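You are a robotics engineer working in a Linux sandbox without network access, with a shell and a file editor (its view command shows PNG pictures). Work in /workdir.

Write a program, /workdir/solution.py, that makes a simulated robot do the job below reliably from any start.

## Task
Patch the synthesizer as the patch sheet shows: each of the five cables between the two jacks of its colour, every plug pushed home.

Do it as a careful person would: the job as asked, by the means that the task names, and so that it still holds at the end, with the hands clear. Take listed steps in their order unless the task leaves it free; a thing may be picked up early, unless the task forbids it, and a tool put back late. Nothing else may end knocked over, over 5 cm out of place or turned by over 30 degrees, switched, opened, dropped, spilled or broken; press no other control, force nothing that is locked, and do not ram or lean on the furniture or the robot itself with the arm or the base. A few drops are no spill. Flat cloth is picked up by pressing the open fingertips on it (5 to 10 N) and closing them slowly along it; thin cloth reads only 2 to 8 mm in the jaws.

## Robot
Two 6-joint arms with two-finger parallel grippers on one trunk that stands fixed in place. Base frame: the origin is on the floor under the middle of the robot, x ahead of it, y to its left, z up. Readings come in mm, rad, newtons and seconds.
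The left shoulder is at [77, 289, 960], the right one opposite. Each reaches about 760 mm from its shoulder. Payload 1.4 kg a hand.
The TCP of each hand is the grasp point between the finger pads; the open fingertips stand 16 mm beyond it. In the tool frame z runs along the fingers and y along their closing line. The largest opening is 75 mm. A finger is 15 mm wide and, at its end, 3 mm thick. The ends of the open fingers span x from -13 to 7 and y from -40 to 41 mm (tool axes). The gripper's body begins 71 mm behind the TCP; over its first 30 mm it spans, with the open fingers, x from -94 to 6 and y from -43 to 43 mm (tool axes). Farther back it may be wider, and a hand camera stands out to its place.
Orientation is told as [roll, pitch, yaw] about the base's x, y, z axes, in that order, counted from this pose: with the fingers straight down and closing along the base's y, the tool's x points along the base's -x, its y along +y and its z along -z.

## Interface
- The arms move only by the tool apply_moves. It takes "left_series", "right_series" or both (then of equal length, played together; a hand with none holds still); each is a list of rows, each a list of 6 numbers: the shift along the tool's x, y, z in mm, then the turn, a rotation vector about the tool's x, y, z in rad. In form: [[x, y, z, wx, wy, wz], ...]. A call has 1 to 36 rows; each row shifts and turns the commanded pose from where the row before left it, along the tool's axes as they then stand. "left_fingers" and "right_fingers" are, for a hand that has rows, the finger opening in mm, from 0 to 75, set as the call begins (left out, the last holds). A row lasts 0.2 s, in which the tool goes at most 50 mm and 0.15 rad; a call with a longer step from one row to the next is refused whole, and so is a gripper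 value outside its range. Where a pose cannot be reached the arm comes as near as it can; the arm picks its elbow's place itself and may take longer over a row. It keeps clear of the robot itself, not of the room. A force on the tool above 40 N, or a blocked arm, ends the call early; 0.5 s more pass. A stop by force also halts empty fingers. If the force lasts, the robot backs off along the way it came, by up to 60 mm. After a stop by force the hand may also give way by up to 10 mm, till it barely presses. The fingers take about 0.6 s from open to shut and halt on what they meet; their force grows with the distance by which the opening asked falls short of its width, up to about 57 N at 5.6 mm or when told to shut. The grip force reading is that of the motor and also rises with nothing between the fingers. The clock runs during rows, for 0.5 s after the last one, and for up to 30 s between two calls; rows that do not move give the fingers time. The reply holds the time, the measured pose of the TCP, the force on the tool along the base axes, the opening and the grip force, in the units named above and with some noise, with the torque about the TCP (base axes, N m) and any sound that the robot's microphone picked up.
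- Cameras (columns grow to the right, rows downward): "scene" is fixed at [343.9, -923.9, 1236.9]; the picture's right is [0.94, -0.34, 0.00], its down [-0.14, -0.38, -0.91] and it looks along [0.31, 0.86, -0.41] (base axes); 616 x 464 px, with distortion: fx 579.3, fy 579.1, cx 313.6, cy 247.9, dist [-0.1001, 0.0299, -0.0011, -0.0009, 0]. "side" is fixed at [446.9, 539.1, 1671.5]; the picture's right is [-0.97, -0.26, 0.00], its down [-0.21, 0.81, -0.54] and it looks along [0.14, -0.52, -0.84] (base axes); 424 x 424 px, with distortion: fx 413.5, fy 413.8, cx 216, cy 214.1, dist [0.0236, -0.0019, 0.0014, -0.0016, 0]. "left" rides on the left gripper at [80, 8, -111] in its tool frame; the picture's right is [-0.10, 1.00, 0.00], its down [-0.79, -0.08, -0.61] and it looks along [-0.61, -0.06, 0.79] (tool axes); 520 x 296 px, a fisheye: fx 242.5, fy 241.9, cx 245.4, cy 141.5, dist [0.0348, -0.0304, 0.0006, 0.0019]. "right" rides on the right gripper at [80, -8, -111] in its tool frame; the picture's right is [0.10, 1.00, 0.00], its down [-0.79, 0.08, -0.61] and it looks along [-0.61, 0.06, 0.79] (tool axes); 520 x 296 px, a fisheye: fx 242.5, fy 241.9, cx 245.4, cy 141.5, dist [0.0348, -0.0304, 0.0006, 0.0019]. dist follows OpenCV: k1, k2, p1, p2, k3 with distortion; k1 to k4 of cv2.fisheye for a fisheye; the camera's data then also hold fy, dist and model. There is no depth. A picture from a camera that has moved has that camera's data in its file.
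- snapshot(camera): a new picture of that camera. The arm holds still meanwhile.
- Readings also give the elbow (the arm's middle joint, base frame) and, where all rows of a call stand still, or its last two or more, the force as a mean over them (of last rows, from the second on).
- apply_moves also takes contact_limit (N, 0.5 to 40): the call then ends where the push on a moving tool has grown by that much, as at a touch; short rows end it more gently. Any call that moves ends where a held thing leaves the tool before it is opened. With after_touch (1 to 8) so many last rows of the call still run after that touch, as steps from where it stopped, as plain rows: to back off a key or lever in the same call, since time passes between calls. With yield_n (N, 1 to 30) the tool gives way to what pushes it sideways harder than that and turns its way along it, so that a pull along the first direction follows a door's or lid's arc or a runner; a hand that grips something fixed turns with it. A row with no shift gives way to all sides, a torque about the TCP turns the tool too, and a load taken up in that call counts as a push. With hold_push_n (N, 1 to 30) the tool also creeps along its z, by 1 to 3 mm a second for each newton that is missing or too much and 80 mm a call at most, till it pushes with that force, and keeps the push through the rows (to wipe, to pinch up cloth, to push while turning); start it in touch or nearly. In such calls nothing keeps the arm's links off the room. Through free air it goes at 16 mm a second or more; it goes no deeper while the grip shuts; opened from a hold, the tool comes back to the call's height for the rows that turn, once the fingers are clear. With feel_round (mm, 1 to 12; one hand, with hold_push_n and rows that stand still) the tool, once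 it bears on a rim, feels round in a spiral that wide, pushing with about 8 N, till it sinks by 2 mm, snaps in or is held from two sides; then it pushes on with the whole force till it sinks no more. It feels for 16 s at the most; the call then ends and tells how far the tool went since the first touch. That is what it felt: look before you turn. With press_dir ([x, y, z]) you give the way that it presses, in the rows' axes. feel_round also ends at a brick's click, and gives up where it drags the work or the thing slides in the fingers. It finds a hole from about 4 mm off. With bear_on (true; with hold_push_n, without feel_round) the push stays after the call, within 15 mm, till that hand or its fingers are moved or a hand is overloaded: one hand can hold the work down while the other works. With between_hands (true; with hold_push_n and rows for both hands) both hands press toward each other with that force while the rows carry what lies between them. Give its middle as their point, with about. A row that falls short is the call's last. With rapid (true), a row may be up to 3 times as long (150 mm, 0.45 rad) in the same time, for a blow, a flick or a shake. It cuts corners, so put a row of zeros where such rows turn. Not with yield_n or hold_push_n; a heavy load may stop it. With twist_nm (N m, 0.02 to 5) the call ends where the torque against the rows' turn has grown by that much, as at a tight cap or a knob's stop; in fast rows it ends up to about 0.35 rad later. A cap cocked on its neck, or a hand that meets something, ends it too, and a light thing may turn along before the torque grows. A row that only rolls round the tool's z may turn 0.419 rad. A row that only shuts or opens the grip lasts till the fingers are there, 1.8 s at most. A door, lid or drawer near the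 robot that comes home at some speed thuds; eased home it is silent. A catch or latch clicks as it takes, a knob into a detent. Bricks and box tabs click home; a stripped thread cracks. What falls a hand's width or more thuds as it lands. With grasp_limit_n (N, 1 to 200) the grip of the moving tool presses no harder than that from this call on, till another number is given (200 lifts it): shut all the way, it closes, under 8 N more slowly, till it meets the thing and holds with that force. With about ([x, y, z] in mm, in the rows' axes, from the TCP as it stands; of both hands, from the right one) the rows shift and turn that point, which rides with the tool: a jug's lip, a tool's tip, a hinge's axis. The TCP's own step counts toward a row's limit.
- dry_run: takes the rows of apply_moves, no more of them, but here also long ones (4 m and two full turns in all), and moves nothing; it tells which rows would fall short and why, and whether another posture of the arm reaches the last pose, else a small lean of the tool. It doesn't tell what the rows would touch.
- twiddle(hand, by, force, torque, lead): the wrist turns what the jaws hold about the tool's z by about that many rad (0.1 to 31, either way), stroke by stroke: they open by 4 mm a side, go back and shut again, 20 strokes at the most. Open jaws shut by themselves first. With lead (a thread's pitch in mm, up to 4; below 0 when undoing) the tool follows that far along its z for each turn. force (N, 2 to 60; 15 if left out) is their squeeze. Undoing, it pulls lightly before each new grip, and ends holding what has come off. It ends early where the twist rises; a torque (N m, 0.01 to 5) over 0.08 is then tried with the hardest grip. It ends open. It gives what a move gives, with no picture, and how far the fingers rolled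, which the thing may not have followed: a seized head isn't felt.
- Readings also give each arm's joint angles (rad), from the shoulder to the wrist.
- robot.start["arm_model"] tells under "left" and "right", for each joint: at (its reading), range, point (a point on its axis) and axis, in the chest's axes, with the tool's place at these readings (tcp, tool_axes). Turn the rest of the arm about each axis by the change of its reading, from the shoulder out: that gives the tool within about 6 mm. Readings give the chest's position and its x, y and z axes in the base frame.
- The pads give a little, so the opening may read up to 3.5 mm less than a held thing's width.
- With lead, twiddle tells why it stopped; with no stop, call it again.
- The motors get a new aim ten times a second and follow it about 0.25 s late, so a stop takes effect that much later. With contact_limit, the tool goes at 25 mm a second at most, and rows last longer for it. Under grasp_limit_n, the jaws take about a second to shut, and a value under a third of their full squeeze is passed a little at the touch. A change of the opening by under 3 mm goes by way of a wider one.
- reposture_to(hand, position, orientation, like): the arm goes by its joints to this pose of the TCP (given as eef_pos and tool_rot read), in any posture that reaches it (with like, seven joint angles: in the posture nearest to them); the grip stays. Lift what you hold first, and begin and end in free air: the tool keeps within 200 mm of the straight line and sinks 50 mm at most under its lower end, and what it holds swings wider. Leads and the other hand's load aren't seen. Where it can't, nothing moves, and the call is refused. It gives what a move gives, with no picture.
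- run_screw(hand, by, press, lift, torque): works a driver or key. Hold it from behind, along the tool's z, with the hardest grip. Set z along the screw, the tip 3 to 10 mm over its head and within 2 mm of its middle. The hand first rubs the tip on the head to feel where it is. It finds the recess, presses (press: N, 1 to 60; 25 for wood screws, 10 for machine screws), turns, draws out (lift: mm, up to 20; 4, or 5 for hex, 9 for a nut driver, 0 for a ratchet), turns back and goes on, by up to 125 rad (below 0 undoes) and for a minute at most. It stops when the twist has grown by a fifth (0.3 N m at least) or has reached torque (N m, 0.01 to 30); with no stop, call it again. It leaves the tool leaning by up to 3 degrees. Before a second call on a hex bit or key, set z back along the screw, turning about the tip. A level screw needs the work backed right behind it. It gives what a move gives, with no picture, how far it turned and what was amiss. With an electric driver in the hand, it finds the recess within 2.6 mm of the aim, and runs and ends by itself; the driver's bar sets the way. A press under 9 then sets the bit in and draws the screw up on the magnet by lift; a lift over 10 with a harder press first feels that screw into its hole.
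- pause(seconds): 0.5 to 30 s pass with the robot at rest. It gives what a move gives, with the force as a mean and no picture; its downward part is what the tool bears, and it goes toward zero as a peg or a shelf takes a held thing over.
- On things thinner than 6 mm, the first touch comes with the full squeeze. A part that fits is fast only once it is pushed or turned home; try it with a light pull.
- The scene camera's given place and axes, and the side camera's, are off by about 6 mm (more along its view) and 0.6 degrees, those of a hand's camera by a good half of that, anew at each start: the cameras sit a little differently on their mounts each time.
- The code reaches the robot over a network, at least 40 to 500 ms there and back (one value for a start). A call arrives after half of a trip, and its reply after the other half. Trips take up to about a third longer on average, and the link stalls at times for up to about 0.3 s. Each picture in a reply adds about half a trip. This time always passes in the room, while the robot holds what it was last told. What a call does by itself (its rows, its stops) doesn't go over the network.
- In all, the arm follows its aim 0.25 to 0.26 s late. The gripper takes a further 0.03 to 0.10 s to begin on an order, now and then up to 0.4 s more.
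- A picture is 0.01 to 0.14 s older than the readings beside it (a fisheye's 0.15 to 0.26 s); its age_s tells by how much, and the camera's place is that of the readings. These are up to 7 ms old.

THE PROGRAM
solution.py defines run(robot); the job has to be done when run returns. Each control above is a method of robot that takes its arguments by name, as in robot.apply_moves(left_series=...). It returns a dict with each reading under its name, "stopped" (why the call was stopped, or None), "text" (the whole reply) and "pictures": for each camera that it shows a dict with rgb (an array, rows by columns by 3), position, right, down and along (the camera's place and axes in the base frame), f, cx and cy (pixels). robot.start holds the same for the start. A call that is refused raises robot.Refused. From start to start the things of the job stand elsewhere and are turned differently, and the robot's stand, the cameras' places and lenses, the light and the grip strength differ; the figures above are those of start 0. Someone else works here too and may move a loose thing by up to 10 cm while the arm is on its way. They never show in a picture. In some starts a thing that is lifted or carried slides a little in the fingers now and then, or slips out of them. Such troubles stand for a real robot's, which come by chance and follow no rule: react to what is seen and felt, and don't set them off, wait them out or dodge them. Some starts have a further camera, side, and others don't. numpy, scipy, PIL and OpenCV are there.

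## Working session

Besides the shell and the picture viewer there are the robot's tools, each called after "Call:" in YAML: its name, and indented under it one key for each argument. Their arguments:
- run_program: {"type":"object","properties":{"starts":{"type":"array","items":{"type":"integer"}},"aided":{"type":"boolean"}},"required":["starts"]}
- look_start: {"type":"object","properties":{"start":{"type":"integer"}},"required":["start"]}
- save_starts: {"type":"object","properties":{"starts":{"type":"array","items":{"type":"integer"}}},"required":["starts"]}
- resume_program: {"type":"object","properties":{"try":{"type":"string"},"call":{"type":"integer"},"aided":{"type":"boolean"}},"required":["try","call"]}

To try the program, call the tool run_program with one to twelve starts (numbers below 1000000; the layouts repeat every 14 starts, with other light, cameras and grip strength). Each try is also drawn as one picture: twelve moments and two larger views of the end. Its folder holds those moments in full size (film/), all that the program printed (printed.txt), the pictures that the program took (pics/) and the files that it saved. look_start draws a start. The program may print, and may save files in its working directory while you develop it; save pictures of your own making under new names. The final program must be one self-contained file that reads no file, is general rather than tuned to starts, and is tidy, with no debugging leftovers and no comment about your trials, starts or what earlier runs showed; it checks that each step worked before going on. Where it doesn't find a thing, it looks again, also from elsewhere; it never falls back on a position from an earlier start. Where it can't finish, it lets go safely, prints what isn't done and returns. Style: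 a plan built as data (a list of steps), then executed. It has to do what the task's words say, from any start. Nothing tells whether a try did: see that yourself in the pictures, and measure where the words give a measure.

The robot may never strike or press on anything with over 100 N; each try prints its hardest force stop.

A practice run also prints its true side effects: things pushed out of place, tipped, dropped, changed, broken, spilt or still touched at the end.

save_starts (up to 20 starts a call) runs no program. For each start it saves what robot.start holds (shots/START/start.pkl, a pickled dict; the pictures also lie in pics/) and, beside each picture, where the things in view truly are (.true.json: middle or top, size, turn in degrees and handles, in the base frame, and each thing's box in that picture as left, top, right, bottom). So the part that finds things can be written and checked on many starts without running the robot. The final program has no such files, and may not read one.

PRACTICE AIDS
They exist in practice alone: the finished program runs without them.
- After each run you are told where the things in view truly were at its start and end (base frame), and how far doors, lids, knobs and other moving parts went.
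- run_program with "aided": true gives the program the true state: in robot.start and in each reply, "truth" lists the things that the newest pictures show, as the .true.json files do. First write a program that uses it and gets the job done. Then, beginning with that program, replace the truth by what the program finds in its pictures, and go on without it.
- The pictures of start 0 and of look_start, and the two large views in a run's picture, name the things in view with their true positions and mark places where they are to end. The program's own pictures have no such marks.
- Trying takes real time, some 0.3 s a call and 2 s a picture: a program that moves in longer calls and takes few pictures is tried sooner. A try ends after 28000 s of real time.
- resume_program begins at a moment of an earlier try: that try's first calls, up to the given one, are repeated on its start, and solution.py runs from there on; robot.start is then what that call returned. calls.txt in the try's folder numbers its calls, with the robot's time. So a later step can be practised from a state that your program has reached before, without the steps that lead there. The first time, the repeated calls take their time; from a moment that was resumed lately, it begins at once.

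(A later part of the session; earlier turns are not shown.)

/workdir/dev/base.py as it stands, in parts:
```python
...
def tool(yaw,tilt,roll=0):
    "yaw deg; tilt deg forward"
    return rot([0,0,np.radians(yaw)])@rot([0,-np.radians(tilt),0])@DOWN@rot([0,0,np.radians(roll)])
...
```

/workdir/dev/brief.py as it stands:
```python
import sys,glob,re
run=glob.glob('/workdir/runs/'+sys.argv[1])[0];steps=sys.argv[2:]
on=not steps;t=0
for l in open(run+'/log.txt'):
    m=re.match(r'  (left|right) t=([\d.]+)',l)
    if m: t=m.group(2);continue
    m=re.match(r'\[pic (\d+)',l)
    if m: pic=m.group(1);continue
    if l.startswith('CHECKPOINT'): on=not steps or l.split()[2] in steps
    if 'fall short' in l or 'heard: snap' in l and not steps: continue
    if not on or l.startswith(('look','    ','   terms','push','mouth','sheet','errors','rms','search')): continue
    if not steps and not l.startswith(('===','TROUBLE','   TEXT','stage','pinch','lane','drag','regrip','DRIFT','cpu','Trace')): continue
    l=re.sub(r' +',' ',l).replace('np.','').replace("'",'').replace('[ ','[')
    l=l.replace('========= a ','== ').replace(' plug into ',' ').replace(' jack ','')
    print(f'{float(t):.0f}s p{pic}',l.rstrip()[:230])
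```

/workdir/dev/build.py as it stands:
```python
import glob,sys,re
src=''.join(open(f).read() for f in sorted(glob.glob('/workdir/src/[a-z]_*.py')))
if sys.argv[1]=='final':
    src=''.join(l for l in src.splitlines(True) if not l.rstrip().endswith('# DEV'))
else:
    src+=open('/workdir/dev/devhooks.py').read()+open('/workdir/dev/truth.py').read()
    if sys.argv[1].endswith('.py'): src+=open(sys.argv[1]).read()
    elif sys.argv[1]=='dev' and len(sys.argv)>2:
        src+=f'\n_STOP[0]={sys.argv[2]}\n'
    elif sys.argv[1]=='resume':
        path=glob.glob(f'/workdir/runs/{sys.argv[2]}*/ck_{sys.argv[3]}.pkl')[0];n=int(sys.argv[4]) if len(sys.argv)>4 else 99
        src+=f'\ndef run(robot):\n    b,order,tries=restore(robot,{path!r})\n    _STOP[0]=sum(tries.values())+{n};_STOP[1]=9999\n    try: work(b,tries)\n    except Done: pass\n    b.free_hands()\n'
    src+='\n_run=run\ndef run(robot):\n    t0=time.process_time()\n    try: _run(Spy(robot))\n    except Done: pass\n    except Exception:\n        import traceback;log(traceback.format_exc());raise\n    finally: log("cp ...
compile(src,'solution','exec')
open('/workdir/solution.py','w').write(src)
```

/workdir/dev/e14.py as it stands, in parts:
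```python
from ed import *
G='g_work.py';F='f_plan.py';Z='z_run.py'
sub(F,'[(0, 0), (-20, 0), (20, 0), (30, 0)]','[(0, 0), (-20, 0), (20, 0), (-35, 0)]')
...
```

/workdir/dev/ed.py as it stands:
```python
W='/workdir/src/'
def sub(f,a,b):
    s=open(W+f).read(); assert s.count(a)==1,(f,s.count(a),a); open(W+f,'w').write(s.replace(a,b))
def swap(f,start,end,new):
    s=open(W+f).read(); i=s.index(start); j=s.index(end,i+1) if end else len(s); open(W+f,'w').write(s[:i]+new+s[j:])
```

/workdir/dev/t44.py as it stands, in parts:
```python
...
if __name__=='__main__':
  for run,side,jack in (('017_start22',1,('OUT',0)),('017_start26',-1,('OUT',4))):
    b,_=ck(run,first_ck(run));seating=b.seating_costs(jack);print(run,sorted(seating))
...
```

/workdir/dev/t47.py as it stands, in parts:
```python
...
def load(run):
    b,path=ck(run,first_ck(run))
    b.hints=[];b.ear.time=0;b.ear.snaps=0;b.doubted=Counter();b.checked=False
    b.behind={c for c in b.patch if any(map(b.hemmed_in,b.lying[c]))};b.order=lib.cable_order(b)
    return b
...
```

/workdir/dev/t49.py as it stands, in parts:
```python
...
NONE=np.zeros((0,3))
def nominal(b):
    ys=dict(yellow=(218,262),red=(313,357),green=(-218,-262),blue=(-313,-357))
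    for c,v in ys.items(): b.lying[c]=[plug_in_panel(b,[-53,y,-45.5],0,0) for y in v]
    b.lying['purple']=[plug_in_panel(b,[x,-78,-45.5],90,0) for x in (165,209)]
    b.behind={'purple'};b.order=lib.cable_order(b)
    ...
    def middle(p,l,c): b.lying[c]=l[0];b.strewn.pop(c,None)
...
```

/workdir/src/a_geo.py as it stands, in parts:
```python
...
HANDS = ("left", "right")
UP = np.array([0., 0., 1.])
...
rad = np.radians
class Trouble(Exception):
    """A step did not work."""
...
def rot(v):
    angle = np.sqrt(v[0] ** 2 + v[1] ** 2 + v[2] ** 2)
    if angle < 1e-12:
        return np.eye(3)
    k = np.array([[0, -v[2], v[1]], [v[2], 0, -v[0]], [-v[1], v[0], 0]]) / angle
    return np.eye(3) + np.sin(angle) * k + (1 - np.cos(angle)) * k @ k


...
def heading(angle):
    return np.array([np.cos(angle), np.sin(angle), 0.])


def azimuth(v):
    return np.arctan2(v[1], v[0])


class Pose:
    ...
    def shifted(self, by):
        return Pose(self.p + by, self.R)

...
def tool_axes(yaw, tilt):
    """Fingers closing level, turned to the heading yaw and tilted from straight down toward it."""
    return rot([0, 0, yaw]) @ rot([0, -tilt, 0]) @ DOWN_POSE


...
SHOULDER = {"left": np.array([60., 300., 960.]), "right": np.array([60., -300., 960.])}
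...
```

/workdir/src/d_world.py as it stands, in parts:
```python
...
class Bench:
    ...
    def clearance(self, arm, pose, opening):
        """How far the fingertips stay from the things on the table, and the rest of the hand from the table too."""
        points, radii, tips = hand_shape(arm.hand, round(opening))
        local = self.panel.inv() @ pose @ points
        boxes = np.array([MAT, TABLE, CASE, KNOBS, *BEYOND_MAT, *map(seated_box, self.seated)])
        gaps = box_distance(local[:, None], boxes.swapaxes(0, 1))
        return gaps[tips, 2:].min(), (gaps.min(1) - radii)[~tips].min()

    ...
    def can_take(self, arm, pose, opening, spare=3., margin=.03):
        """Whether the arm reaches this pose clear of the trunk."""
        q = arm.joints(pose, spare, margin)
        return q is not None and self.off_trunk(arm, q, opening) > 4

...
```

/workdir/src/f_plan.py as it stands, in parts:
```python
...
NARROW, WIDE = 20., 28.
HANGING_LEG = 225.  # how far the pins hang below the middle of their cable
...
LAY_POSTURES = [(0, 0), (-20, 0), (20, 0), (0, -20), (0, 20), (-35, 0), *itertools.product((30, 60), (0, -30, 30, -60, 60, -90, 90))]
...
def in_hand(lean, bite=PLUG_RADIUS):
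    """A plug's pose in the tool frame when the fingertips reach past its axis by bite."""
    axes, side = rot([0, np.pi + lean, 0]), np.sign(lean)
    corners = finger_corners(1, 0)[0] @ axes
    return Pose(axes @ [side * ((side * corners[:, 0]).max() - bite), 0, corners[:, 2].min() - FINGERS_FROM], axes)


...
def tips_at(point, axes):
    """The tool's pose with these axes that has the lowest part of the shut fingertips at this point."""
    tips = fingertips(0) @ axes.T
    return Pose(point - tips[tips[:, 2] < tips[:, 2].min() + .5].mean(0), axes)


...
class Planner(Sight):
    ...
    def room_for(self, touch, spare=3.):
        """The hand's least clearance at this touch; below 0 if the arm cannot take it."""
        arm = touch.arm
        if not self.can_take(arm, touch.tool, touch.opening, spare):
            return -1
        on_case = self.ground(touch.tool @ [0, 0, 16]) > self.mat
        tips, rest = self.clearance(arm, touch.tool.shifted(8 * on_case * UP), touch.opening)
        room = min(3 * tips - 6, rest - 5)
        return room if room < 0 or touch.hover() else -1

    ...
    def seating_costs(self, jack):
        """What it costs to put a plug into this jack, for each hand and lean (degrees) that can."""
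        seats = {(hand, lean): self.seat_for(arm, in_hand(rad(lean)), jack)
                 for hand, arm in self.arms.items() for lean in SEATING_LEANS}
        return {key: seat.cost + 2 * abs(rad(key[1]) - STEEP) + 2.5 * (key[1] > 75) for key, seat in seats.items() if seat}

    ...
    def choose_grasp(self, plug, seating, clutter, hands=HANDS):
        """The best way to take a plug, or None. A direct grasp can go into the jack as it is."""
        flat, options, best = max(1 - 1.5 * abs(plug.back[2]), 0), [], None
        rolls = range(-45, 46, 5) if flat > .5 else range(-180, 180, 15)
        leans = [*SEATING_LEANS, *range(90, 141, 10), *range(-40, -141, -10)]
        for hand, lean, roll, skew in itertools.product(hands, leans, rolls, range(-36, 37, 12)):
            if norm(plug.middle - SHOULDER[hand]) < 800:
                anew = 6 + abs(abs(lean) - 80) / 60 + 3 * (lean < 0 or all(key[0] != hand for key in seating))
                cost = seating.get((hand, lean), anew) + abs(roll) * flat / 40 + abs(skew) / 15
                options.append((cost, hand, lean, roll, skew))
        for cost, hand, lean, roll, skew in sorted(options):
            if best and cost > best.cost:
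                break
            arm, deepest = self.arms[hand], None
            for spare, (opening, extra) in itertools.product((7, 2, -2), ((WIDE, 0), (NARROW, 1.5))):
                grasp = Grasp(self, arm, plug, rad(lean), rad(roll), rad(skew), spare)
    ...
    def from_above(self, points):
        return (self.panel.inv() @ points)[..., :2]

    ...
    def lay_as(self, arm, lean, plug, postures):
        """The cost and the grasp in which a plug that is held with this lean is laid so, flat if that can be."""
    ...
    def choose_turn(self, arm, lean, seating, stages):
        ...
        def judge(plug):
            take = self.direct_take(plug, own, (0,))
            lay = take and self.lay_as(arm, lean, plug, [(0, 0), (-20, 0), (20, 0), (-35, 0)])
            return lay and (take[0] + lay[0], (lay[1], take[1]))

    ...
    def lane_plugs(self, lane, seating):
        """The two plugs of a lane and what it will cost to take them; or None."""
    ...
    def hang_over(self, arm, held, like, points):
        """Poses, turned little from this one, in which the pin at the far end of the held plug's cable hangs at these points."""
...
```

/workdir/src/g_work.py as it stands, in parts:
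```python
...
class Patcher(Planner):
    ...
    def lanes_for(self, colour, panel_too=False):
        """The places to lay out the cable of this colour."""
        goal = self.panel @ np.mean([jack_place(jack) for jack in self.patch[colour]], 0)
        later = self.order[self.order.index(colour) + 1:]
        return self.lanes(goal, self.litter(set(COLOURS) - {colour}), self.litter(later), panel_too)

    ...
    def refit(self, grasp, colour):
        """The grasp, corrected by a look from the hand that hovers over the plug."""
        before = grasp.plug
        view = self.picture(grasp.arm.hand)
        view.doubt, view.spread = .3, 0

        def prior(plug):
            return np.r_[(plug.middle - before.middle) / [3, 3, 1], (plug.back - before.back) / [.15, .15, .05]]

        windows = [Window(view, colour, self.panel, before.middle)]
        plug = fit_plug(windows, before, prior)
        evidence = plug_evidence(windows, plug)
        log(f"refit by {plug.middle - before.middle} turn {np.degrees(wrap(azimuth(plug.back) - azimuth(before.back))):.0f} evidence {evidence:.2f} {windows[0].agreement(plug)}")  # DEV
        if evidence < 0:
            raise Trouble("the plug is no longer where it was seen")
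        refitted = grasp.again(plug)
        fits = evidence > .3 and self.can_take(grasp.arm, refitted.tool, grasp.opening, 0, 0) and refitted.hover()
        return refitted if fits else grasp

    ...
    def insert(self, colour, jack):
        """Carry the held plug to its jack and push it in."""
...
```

```bash
cd /workdir/dev; sed -i 's/\[(0, 0), (-20, 0), (20, 0), (-35, 0)\]/[(0, 0), (-20, 0), (20, 0), (-35, 0), (-48, 0)]/' ../src/f_plan.py; cat > t52.py <<'EOF'
from t49 import *
b=load('017_start26');nominal(b);b.seated={('OUT',4):'green',('IN',3):'green',('OUT',3):'blue',('IN',4):'blue'}
for c in ('green','blue'): b.lying[c]=[];b.strewn.pop(c,None)
seating=b.seating_costs(('IN',5))
gs=[b.choose_grasp(p,{},NONE,[h]) for p in b.lying['purple'] for h in HANDS]
lib.log=lambda *a:None
n=0
for i,(c,lane) in enumerate(b.lanes_for('purple')):
    r=b.lane_plugs(lane,seating)
    if not r: continue
    n+=1;out=[]
    for hand,lean in (('right',80),('right',-50),('left',-40)):
        arm=b.arms[hand];lays=[b.lay_as(arm,rad(lean),p,LAY_POSTURES) for p in r[1]]
        hang=[bool(l and b.hang_over(arm,in_hand(rad(lean)),l[1].tool,[o.tip+a*lane.back+h*UP for a,h in ((0,90),(0,25),(0,-10),(35,-45),(85,-95),(135,-145))])) for l,o in zip(lays,r[1][::-1])]
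        out.append(([l and round(l[0],1) for l in lays],hang))
    print(i,round(c,1),b.from_above(lane.middle),round(np.degrees(azimuth(lane.back@b.panel.R))),round(r[0],1),str(out).replace('np.float64',''))
    if n>14: break
EOF
python t52.py | cut -c1-200
```

```text
      grasp left lean -40 roll 0 skew 0 bite 6.0 direct False cost 10.0 room 11.4 open 28.0 deeper 0.0 clutter 0/0
      grasp right lean -40 roll -10 skew 12 bite 4.5 direct False cost 12.7 room 11.3 open 30.0 deeper 0.0 clutter 0/0
      grasp left lean -40 roll 0 skew 0 bite 6.0 direct False cost 10.0 room 11.4 open 28.0 deeper 0.0 clutter 0/0
      grasp right lean -40 roll -25 skew 12 bite 2.4 direct False cost 14.2 room 10.0 open 30.0 deeper 0.0 clutter 0/0
389 4.6 [ -23. -288.] -45 4 [([(2.1), (2.1)], [True, True]), ([None, None], [False, False]), ([None, None], [False, False])]
597 4.9 [ -43. -288.] -30 4 [([(2.1), (2.1)], [True, True]), ([None, None], [False, False]), ([None, None], [False, False])]
1578 17.9 [ 77. 456.] -30 2.2 [([None, None], [False, False]), ([None, None], [False, False]), ([None, None], [False, False])]
```

```bash
cd /workdir/dev; python - <<'EOF'
from ed import *
sub('f_plan.py','3 * (lean < 0 or all(key[0] != hand for key in seating))','3 * (lean < 0) + 3 * all(key[0] != hand for key in seating)')
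EOF
cat > t53.py <<'EOF'
from t49 import *
b=load('017_start24');seating=b.seating_costs(('IN',5));arm=b.arms['left']
lib.log=lambda *a:None
n=0;tilt=rad(48)
for i,(c,lane) in enumerate(b.lanes_for('purple',True)):
    if lane.middle[2]<790: continue
    r=b.lane_plugs(lane,seating);n+=1
    first=lane.tip-6*UP;res=[]
    for turn,more in itertools.product(rad([90,-90,60,-60,45,-45]),(0,.4)):
        outward=heading(azimuth(first-SHOULDER['left']));axes=rot(more*np.cross(outward,UP))@tool_axes(azimuth(lane.back)+turn,tilt)
        path=[tips_at(first+a*lane.back+(HANGING_LEG-a)*UP,axes) for a in range(-20,190,25)];path.append(path[-1].shifted(20*lane.back-8*UP))
        res.append(''.join('.' if not b.can_take(arm,p,WIDE) else 'c' if min(b.clearance(arm,p,WIDE))<=12 else '#' for p in path))
    print(i,round(c,1),b.from_above(lane.middle),round(np.degrees(azimuth(lane.back@b.panel.R))),r and round(r[0],1),[x for x in res if '#' in x][:5])
    if n>14: break
EOF
python t53.py | cut -c1-200
```

```text
263 8.0 [-23. -48.] 90 None ['.#########', '##########', '...#######', '##########', '.....#####']
267 8.2 [-23. -72.] 90 None ['.#########', '##########', '....######', '.#########', '.....#####']
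279 8.4 [-23. -24.] 90 None ['##########', '##########', '..########', '##########', '....######']
280 8.5 [-23. -96.] 90 None ['..########', '##########', '....######', '.#########', '......####']
291 9.0 [-23.  48.] -90 None ['##########', '##########', '##########', '##########', '##########']
295 9.1 [ -23. -120.] 90 None ['..########', '##########', '.....#####', '..########', '......####']
297 9.2 [-23.  72.] -90 None ['##########', '##########', '##########', '##########', '##########']
299 9.3 [-23.  24.] -90 None ['##########', '##########', '##########', '##########', '##########']
301 9.4 [-23.  96.] -90 None ['##########', '##########', '##########', '##########', '##########']
306 9.7 [-23. 120.] -90 None ['##########', '##########', '##########', '##########', '##########']
307 10.2 [-23.  -0.] 90 None ['##########', '##########', '..########', '##########', '....######']
308 10.6 [-23.  -0.] -90 None ['##########', '##########', '##########', '##########', '##########']
309 11.0 [ -23. -144.] 90 None ['...#######', '##########', '.....#####', '...#######', '.......###']
310 11.5 [-23. 144.] -90 None ['##########', '##########', '##########', '##########', '##########']
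```

```bash
cd /workdir/dev; python - <<'EOF'
from ed import *
sub('f_plan.py','touch.tool.shifted(8 * on_case * UP)','touch.tool.shifted(10.5 * on_case * UP)')
EOF
(python t49.py 24 22 > /tmp/a.txt 2>&1 &  python t49.py 26 14 > /tmp/b.txt 2>&1; wait); cat /tmp/a.txt /tmp/b.txt | grep -v '^ *grasp\|time' | cut -c1-150 | uniq | awk '/^   a /{printf "\n%s %s%s:",$2,$5,$7;next} /TAKE/{printf " T(%s %s)",$2,$(NF-2);next} {printf "\n%s",$0}' | head -90
```

```text
== layout 10
   the purple cable out from behind the synthesizer
      haul left at [ 34.5 449.7 -51.5] heading 30 rise 0 roll 0 lean 100 room 45 other [ -0.5 510.3] cost 20.1
      haul right at [  -0.5 -510.3  -51.5] heading -30 rise 0 roll 0 lean 130 room 36 other [  34.5 -449.7] cost 9.2
      pinch left at [188.  103.9 -51.5] tilt 48 yaw -41 cost 2.4 room 17
      lane [array([-58.,  72.]), array([12., 72.])] heading -90 yaw 3
   the purple cable out from behind the synthesizer
      haul left at [ 34.5 449.7 -51.5] heading 30 rise 0 roll 0 lean 100 room 45 other [ -0.5 510.3] cost 20.1
      haul left at [-72.1 470.2 -51.5] heading -15 rise 0 roll 0 lean 80 room 38 other [-53.9 537.8] cost 20.3
      haul right at [ -40.5 -510.3  -42.8] heading -30 rise 30 roll 0 lean 60 room 63 other [  -5.5 -449.7] cost 10.4
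      haul left at [ 34.5 449.7 -51.5] heading 30 rise 0 roll 0 lean 100 room 45 other [ -0.5 510.3] cost 20.1
      haul right at [ -40.5 -510.3  -46.9] heading -30 rise 20 roll 0 lean 70 room 57 other [  -5.5 -449.7] cost 10.1 T(right 60)
   the purple cable out from behind the synthesizer
      haul left at [ 34.5 449.7 -51.5] heading 30 rise 0 roll 0 lean 100 room 45 other [ -0.5 510.3] cost 20.1
green OUT5: T(right 75)
blue IN5: T(right 75)
blue OUT4: T(right 75)
green IN4: T(right 75)
purple IN6:
      turn right at [  57. -336.  -41.] heading -105 rise -20 roll 0 lean 100 room 43 to 60 cost 4.4
      turn right at [ -23.  -360.   -45.5] heading -60 rise 0 roll 0 lean 100 room 48 to 75 cost 3.2 T(right 100)
purple OUT3: T(right 65)
yellow OUT1: T(left 75)
yellow IN1: T(left 75)
red OUT2: T(left 75)
red IN3: T(left 75)
== layout 8
   the purple cable out from behind the synthesizer
green OUT5: T(left 70)
blue IN5: T(right 65)
blue OUT4: T(left 65)
green IN4: T(left 70)
purple IN6:
      turn right at [ 177.  -192.   -45.5] heading 90 rise 0 roll 0 lean 110 room 45 to 75 cost 4.1
      turn right at [ 197.  -192.   -45.5] heading 90 rise 0 roll 0 lean 110 room 25 to 75 cost 4.2
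      haul left at [  37.  -277.   -45.5] heading -0 rise 0 roll 0 lean 140 room 17 other [  37. -347.] cost 5.1
      haul right at [  39.5 -366.3  -45.5] heading -30 rise 0 roll 0 lean 110 room 46 other [  74.5 -305.7] cost 5.1
      haul left at [  37.  -277.   -45.5] heading -0 rise 0 roll 0 lean 140 room 17 other [  37. -347.] cost 5.1
      haul right at [  39.5 -366.3  -45.5] heading -30 rise 0 roll 0 lean 110 room 46 other [  74.5 -305.7] cost 5.1 T(right 110)
purple IN6: T(right 60)
purple OUT3: T(right 65)
yellow OUT1:
      turn left at [ -3.  144.   15.6] heading 135 rise -35 roll 0 lean 130 room 52 to 60 cost 4.2
      turn left at [-43.  144.   10.5] heading 120 rise -20 roll 0 lean 110 room 33 to 60 cost 3.7 T(left 130)
yellow IN1:
      turn left at [-43. 240. -41.] heading 165 rise -20 roll 0 lean 110 room 29 to 60 cost 5.0 T(left 110)
red OUT2:
      turn left at [-23.  240.  -32.2] heading 165 rise -48 roll 0 lean 130 room 34 to 60 cost 6.4
      turn left at [-63.  240.  -32.2] heading 150 rise -48 roll 0 lean 140 room 33 to 60 cost 7.8 T(left 130)
red IN3:
      turn left at [-63.  240.  -32.2] heading 165 rise -48 roll 0 lean 140 room 32 to 60 cost 7.6 T(left 140)
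== layout 12
   the purple cable out from behind the synthesizer
green OUT5:
      turn right at [-23. -96.   6.] heading -105 rise 0 roll 0 lean 130 room 16 to 70 cost 3.2
      turn right at [-23. -96.   6.] heading -105 rise 0 roll 0 lean 120 room 17 to 70 cost 3.4 T(right 130)
blue IN5:
      turn right at [-43.   -0.   15.6] heading -135 rise -35 roll 0 lean 130 room 52 to 60 cost 8.2
      turn right at [-43.  -0.   6.] heading 15 rise 0 roll 0 lean 140 room 17 to 75 cost 9.1
      stage right at [-23.  96.   6.] heading -75 rise 0 roll 0 lean 140 room 17 cost 12.7 T(right 130)
blue OUT4:
      turn right at [-23.  96.   6.] heading -90 rise 0 roll 0 lean 140 room 17 to 75 cost 5.9 T(right 140)
green IN4:
      turn right at [  17.  -144.    19.3] heading -150 rise -48 roll 0 lean 120 room 52 to 60 cost 6.1 T(right 120)
purple IN6:
      stage left at [-3. 96.  6.] heading 15 rise 0 roll 0 lean -40 room 17 cost 8.7
      haul right at [ -47.7 -312.7  -27.2] heading -45 rise 60 roll 0 lean 70 room 58 other [   1.7 -263.3] cost 10.7 T(right 70)
purple IN6:
      turn right at [  17.  -144.    19.3] heading -150 rise -48 roll 0 lean 120 room 52 to 60 cost 6.6
      turn right at [  17.  -144.    19.3] heading -150 rise -48 roll 0 lean 120 room 52 to 60 cost 6.0 T(right 120)
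purple OUT3:
      turn right at [ -43.  -264.   -32.2] heading -165 rise -48 roll 0 lean 120 room 45 to 60 cost 6.1 T(right 120)
yellow OUT1: T(right 70)
yellow IN1: T(left 65)
red OUT2: T(right 75)
red IN3: T(left 60)
== layout 0
   the purple cable out from behind the synthesizer
      haul left at [ 34.5 449.7 -51.5] heading 30 rise 0 roll 0 lean 100 room 45 other [ -0.5 510.3] cost 20.1
      haul right at [  -0.5 -510.3  -51.5] heading -30 rise 0 roll 0 lean 120 room 42 other [  34.5 -449.7] cost 9.2
      haul right at [ -12.1 -513.8  -51.5] heading -15 rise 0 roll 0 lean 140 room 12 other [   6.1 -446.2] cost 9.2
      pinch left at [183.2 104.4 -51.5] tilt 52 yaw -40 cost 3.2 room 6
      lane [array([  12., -120.]), array([ -58., -120.])] heading 90 yaw -8
      drag left from [177.7  89.1 -51.5] to [147.2 229.8 -51.5] tilt 50 roll 15 upright 0.3
   the purple cable out from behind the synthesizer
      haul left at [ 34.5 449.7 -51.5] heading 30 rise 0 roll 0 lean 100 room 45 other [ -0.5 510.3] cost 20.1
      haul right at [  -0.5 -510.3  -51.5] heading -30 rise 0 roll 0 lean 120 room 42 other [  34.5 -449.7] cost 9.2
      haul right at [ -12.1 -513.8  -51.5] heading -15 rise 0 roll 0 lean 140 room 12 other [   6.1 -446.2] cost 9.2
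      pinch left at [183.2 104.4 -51.5] tilt 52 yaw -40 cost 3.2 room 6
```

```bash
cd /workdir; sed -i "s/'stage','pinch'/'stage','haul','turn','MOVED','POPPED','REVIEWED','pinch'/" dev/brief.py; python dev/build.py dev 3
```

```text
(no output)
```

Call:
run_program:
  starts: [32,40]
  aided: true

```text
start 32: the program ran to its end; ended at 293 s after 146 calls; force stops 0; side effects: none; picture: runs/019_start32/film.png
truly, at the start (base frame, mm): red patch cable middle [572.0, 288.0, 746.0]; red patch plug middle [464.0, 308.0, 750.0], turned -89.0 degrees; red patch plug middle [464.0, 264.0, 750.0], turned -89.0 degrees; yellow patch cable middle [574.0, 193.0, 746.0]; yellow patch plug middle [465.0, 213.0, 750.0], turned -89.0 degrees; yellow patch plug middle [465.0, 169.0, 750.0], turned -89.0 degrees; green patch cable middle [581.0, -287.0, 746.0]; green patch plug middle [471.0, -267.0, 750.0], turned -89.0 degrees; green patch plug middle [472.0, -311.0, 750.0], turned -89.0 degrees; blue patch cable middle [582.0, -382.0, 746.0]; blue patch plug middle [473.0, -362.0, 750.0], turned -89.0 degrees; blue patch plug middle [473.0, -406.0, 750.0], turned -89.0 degrees; purple patch cable middle [708.0, -17.0, 746.0]; purple patch plug middle [687.0, -126.0, 750.0], turned 1.0 degrees; purple patch plug middle [731.0, -125.0, 750.0], turned 1.0 degrees; desk synthesizer middle [523.0, -48.0, 777.0], turned -89.0 degrees
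truly, at the end (base frame, mm): red patch cable middle [572.0, 288.0, 746.0]; red patch plug middle [463.0, 308.0, 750.0], turned -89.0 degrees; red patch plug middle [464.0, 264.0, 750.0], turned -89.0 degrees; yellow patch cable middle [574.0, 193.0, 746.0]; yellow patch plug middle [465.0, 213.0, 750.0], turned -89.0 degrees; yellow patch plug middle [465.0, 169.0, 750.0], turned -89.0 degrees; green patch cable middle [567.0, -202.0, 798.0]; green patch plug middle [522.0, -120.0, 806.0], turned -91.0 degrees; green patch plug middle [470.0, -304.0, 750.0], turned -51.0 degrees; blue patch cable middle [582.0, -382.0, 746.0]; blue patch plug middle [473.0, -362.0, 750.0], turned -89.0 degrees; blue patch plug middle [473.0, -406.0, 750.0], turned -89.0 degrees; purple patch cable middle [609.0, -539.0, 739.0]; purple patch plug middle [510.0, -559.0, 743.0], turned -80.0 degrees; purple patch plug middle [508.0, -495.0, 741.0], turned -120.0 degrees; desk synthesizer middle [523.0, -48.0, 777.0], turned -89.0 degrees

start 40: the program ran to its end; ended at 341 s after 196 calls; force stops 0; side effects: none; picture: runs/019_start40/film.png
truly, at the start (base frame, mm): red patch cable middle [269.0, 182.0, 746.0]; red patch plug middle [176.0, 121.0, 750.0], turned -45.0 degrees; red patch plug middle [207.0, 90.0, 750.0], turned -45.0 degrees; yellow patch cable middle [336.0, 115.0, 746.0]; yellow patch plug middle [244.0, 54.0, 750.0], turned -45.0 degrees; yellow patch plug middle [275.0, 23.0, 750.0], turned -45.0 degrees; green patch cable middle [675.0, -224.0, 746.0]; green patch plug middle [583.0, -286.0, 750.0], turned -45.0 degrees; green patch plug middle [614.0, -317.0, 750.0], turned -45.0 degrees; blue patch cable middle [742.0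, -291.0, 746.0]; blue patch plug middle [650.0, -353.0, 750.0], turned -45.0 degrees; blue patch plug middle [681.0, -384.0, 750.0], turned -45.0 degrees; purple patch cable middle [578.0, 59.0, 746.0]; purple patch plug middle [639.0, -34.0, 750.0], turned 45.0 degrees; purple patch plug middle [671.0, -3.0, 750.0], turned 45.0 degrees; desk synthesizer middle [468.0, -93.0, 777.0], turned -45.0 degrees
truly, at the end (base frame, mm): red patch cable middle [269.0, 182.0, 746.0]; red patch plug middle [176.0, 121.0, 750.0], turned -45.0 degrees; red patch plug middle [207.0, 90.0, 750.0], turned -45.0 degrees; yellow patch cable middle [336.0, 115.0, 746.0]; yellow patch plug middle [244.0, 54.0, 750.0], turned -45.0 degrees; yellow patch plug middle [275.0, 23.0, 750.0], turned -45.0 degrees; green patch cable middle [605.0, -177.0, 797.0]; green patch plug middle [517.0, -145.0, 806.0], turned -4.0 degrees; green patch plug middle [612.0, -320.0, 750.0], turned -1.0 degrees; blue patch cable middle [562.0, -198.0, 820.0]; blue patch plug middle [484.0, -177.0, 806.0], turned -30.0 degrees; blue patch plug middle [618.0, -294.0, 756.0], turned 153.0 degrees; purple patch cable middle [578.0, 59.0, 746.0]; purple patch plug middle [639.0, -34.0, 750.0], turned 45.0 degrees; purple patch plug middle [671.0, -3.0, 750.0], turned 45.0 degrees; desk synthesizer middle [468.0, -93.0, 777.0], turned -45.0 degrees
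```

```bash
cd /workdir; python dev/brief.py '019_start32' 0 1 | cut -c1-200; python dev/brief.py '019_start40' 1 2 | cut -c1-200
```

```text
114s p18 CHECKPOINT 64 0
114s p18 ========= the purple cable out from behind the synthesizer
114s p18 haul left at [-53.9 446.2 -51.5] heading 15 rise 0 roll 0 lean 100 room 44 other [-72.1 513.8] cost 18.5
139s p20 LYING purple [[163.4 -76.4 -45.5] head 92 rise -0 ev 1.5, [206.8 -76.3 -45.5] head 92 rise -0 ev 1.5] TRUE [[164.6 -78.9 -45.5] head 90 rise 0, [208.6 -78.6 -45.5] head 90 rise 0]
139s p20 grasp right lean 140 roll -10 skew -24 bite 4.5 direct False cost 13.9 room 5.0 open 32.0 deeper 0.0 clutter 0/607
139s p20 haul right at [-12.1 -513.8 -51.5] heading -15 rise 0 roll 0 lean 140 room 12 other [6.1 -446.2] cost 9.2
139s p20 grasp right lean 130 roll -35 skew -12 bite 1.1 direct False cost 15.3 room 15.4 open 30.0 deeper 0.0 clutter 1/373
139s p20 haul right at [-0.5 -510.3 -51.5] heading -30 rise 0 roll 0 lean 130 room 36 other [34.5 -449.7] cost 9.2
157s p21 refit by [-0.2 4.1 -0.6] turn -2 evidence 0.29 [1. 0.9 0. 0.6]
162s p21 set down off by [0.7 -0.8 0.1 0.1 -0.2 0.1]
166s p22  INHAND tip [19.2 0.3 -3.3] model [18. 0. -5.3] lean 139.9 ERR [0.3 0.6 -2.2]
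199s p25 set down off by [0.2 -0.3 -0.2 -0. 0.3 0.3]
203s p26 CHECKPOINT 98 1
203s p26 ========= the purple cable out from behind the synthesizer
203s p26 haul left at [-53.9 446.2 -51.5] heading 15 rise 0 roll 0 lean 100 room 44 other [-72.1 513.8] cost 18.5
217s p28 LYING purple [[-12.2 -447.8 -60.7] head -31 rise -2 ev 1.5, [-14.4 -508.7 -51.7] head 9 rise 11 ev 1.3] TRUE [[-18. -510.4 -52.1] head 9 rise 13, [-19.1 -447.7 -54.5] head -31 rise 0]
97s p18 CHECKPOINT 60 1
97s p18 == green OUT5
114s p20 LYING green [[-49.4 -261.3 -45.5] head 0 rise -0 ev 1.6, [-49.6 -217.9 -45.5] head 1 rise -0 ev 1.4] TRUE [[-51.2 -217.8 -45.5] head -0 rise 0, [-51.2 -261.6 -45.5] head -0 rise 0]
114s p20 grasp right lean 120 roll 0 skew 0 bite 6.0 direct False cost 6.7 room 41.7 open 28.0 deeper 0.0 clutter 0/440
114s p20 grasp right lean 140 roll 0 skew 0 bite 6.0 direct False cost 7.1 room 18.0 open 28.0 deeper 0.0 clutter 0/254
114s p20 turn right at [-23. -72. 6.] heading -90 rise 0 roll 0 lean 120 room 17 to 75 cost 3.4
114s p20 turn right at [-23. -72. 6.] heading -90 rise 0 roll 0 lean 140 room 17 to 75 cost 3.2
120s p21 refit by [-1.2 -0.5 -2.1] turn -1 evidence 0.09 [1. 0.8 0. 0.7]
124s p21 set down off by [-1. -1.5 -3.4 -0.1 0.3 -0.1]
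128s p22  INHAND tip [14.3 2.2 -6.5] model [16.8 0. -6.3] lean 139.7 ERR [-0.5 2.6 2. ]
138s p22 set down off by [-1.9 1.2 -0.6 -0.3 0.3 -0.1]
144s p24 refit by [-2.4 1.3 0.8] turn 4 evidence 0.76 [1. 1. 0. 0.8]
147s p24 set down off by [3.6 -0.4 -2.3 -0. -0.4 -0.1]
151s p25  INHAND tip [37.7 1. 18.2] model [30. 0. 19.2] lean 77.7 ERR [-5. 5.6 2.2]
164s p26 hold [33.9 0.8 17.4] was [30. 0. 19.2] lean 78.9 side -0.3 [True_] from [105.2 144.4 125.2]
164s p26  INHAND tip [33.7 -0.2 18.1] model [33.9 0.8 17.4] lean 77.4 ERR [1.3 -0.2 0. ]
171s p27 hold [34.3 1.7 17.9] was [33.9 0.8 17.4] lean 78.6 side 0.2 [True_, True_] from [-158.4 119.5 122.7]
171s p27  INHAND tip [33.7 -0.2 18.1] model [34.3 1.7 17.9] lean 77.4 ERR [1.6 -1.1 0.6]
178s p28 hold [33.7 1. 17.4] was [34.3 1.7 17.9] lean 79.4 side 0.4 [True_, True_] from [-158.7 119.4 122.6]
178s p28  INHAND tip [33.4 0.3 17.6] model [33.7 1. 17.4] lean 79.1 ERR [0.7 -0.3 0.3]
182s p29 hold [34.9 0.7 17.5] was [33.7 1. 17.4] lean 79.2 side 0.6 [True_, True_] from [-158.8 119.5 122.5]
182s p29  INHAND tip [33.2 0. 16.7] model [34.9 0.7 17.5] lean 79.7 ERR [0.2 -0.8 1.9]
185s p29 enter tip [-1.3 -0.2 -7.2] [0. -0.5 2.9]
193s p29  TEXT [heard: snap]
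201s p29 CHECKPOINT 117 2
201s p29 == blue IN5
213s p31 LYING blue [[-50.6 -311.6 -45.4] head 2 rise -0 ev 1.8, [-50.3 -355.7 -45.5] head 2 rise 0 ev 1.7] TRUE [[-51.2 -312.5 -45.5] head -0 rise 0, [-51.2 -356.4 -45.5] head -0 rise 0]
213s p31 grasp right lean 130 roll 0 skew 0 bite 6.0 direct False cost 7.2 room 36.1 open 28.0 deeper 0.1 clutter 2/545
213s p31 grasp right lean 140 roll -5 skew 0 bite 5.3 direct False cost 7.7 room 27.0 open 28.0 deeper 0.0 clutter 0/310
213s p31 turn right at [-43. 0. 6.] heading 15 rise 0 roll 0 lean 130 room 16 to 75 cost 7.7
213s p31 turn right at [-43. 0. 6.] heading 15 rise 0 roll 0 lean 140 room 17 to 75 cost 8.9
222s p32 refit by [3. -0.3 -1.6] turn -2 evidence 0.23 [1. 0.8 0. 0.7]
226s p32 set down off by [-3.1 -1.2 -3.3 0.1 0.7 -0.2]
229s p33  INHAND tip [16.8 2.5 -2.6] model [20.5 0. -4.1] lean 129.6 ERR [0.8 4.5 1.3]
240s p33 set down off by [-0.2 0.4 -2.5 0. 0.3 0. ]
246s p35 refit by [-0.4 0. 2.9] turn -23 evidence 0.88 [1. 1. 0. 1.]
249s p35 set down off by [2.4 0.3 -0.7 0.1 -0.7 0.3]
253s p36  INHAND tip [36. 0.9 13.1] model [30. 0. 19.2] lean 87.9 ERR [-3.5 -3.5 7. ]
266s p37 hold [34.8 -0.7 10.9] was [30. 0. 19.2] lean 88.0 side 0.6 [True_] from [-62.9 185.6 122. ]
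266s p37  INHAND tip [33.7 0.6 10.5] model [34.8 -0.7 10.9] lean 88.3 ERR [-1. 0.8 1.2]
272s p38 hold [34.5 -0.6 10.1] was [34.8 -0.7 10.9] lean 90.4 side 0.8 [True_, True_] from [141.6 90.6 127.3]
272s p38  INHAND tip [33.7 0.6 10.5] model [34.5 -0.6 10.1] lean 88.3 ERR [-0.4 1.3 0.7]
289s p39 hold [34.9 -2.3 12.2] was [34.5 -0.6 10.1] lean 86.8 side 1.9 [True_] from [-156.5 127.7 124.4]
289s p39  INHAND tip [33.5 1.1 11.4] model [34.9 -2.3 12.2] lean 88.5 ERR [-3.4 0.6 1.5]
294s p40 hold [33.7 -0.4 10.9] was [34.9 -2.3 12.2] lean 89.9 side 1.5 [True_, True_] from [39.3 170. 123.8]
294s p40  INHAND tip [33.5 1.1 11.4] model [33.7 -0.4 10.9] lean 88.5 ERR [-1.2 1. 0.3]
302s p41 hold [33.4 0.3 10.7] was [33.7 -0.4 10.9] lean 90.3 side 1.4 [True_, True_] from [39.3 169.9 123.6]
302s p41  INHAND tip [32.5 0.6 12. ] model [33.4 0.3 10.7] lean 88.8 ERR [0.2 1.4 0.8]
310s p42 hold [33.6 0.1 10.9] was [33.4 0.3 10.7] lean 89.7 side 1.5 [True_, True_] from [39.5 169.9 123.5]
310s p42  INHAND tip [33.4 1.4 11.8] model [33.6 0.1 10.9] lean 89.1 ERR [-0.9 1.3 0.2]
314s p42 enter tip [-0.1 -0.6 -8. ] [-0.3 -0.1 4.6]
330s p42 regrip [0.4 -0.3 -0.9]
333s p42  TEXT [heard: snap]
```

```bash
cd /workdir; python - <<'EOF'
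import sys;sys.path.insert(0,'dev')
from ed import *
sub('g_work.py','''        if evidence < 0:
            raise Trouble("the plug is no longer''','''        if evidence < -.4:
            raise Trouble("the plug is no longer''')
EOF
cp -r src dev/src_v6; python dev/build.py dev
```

```text
(no output)
```

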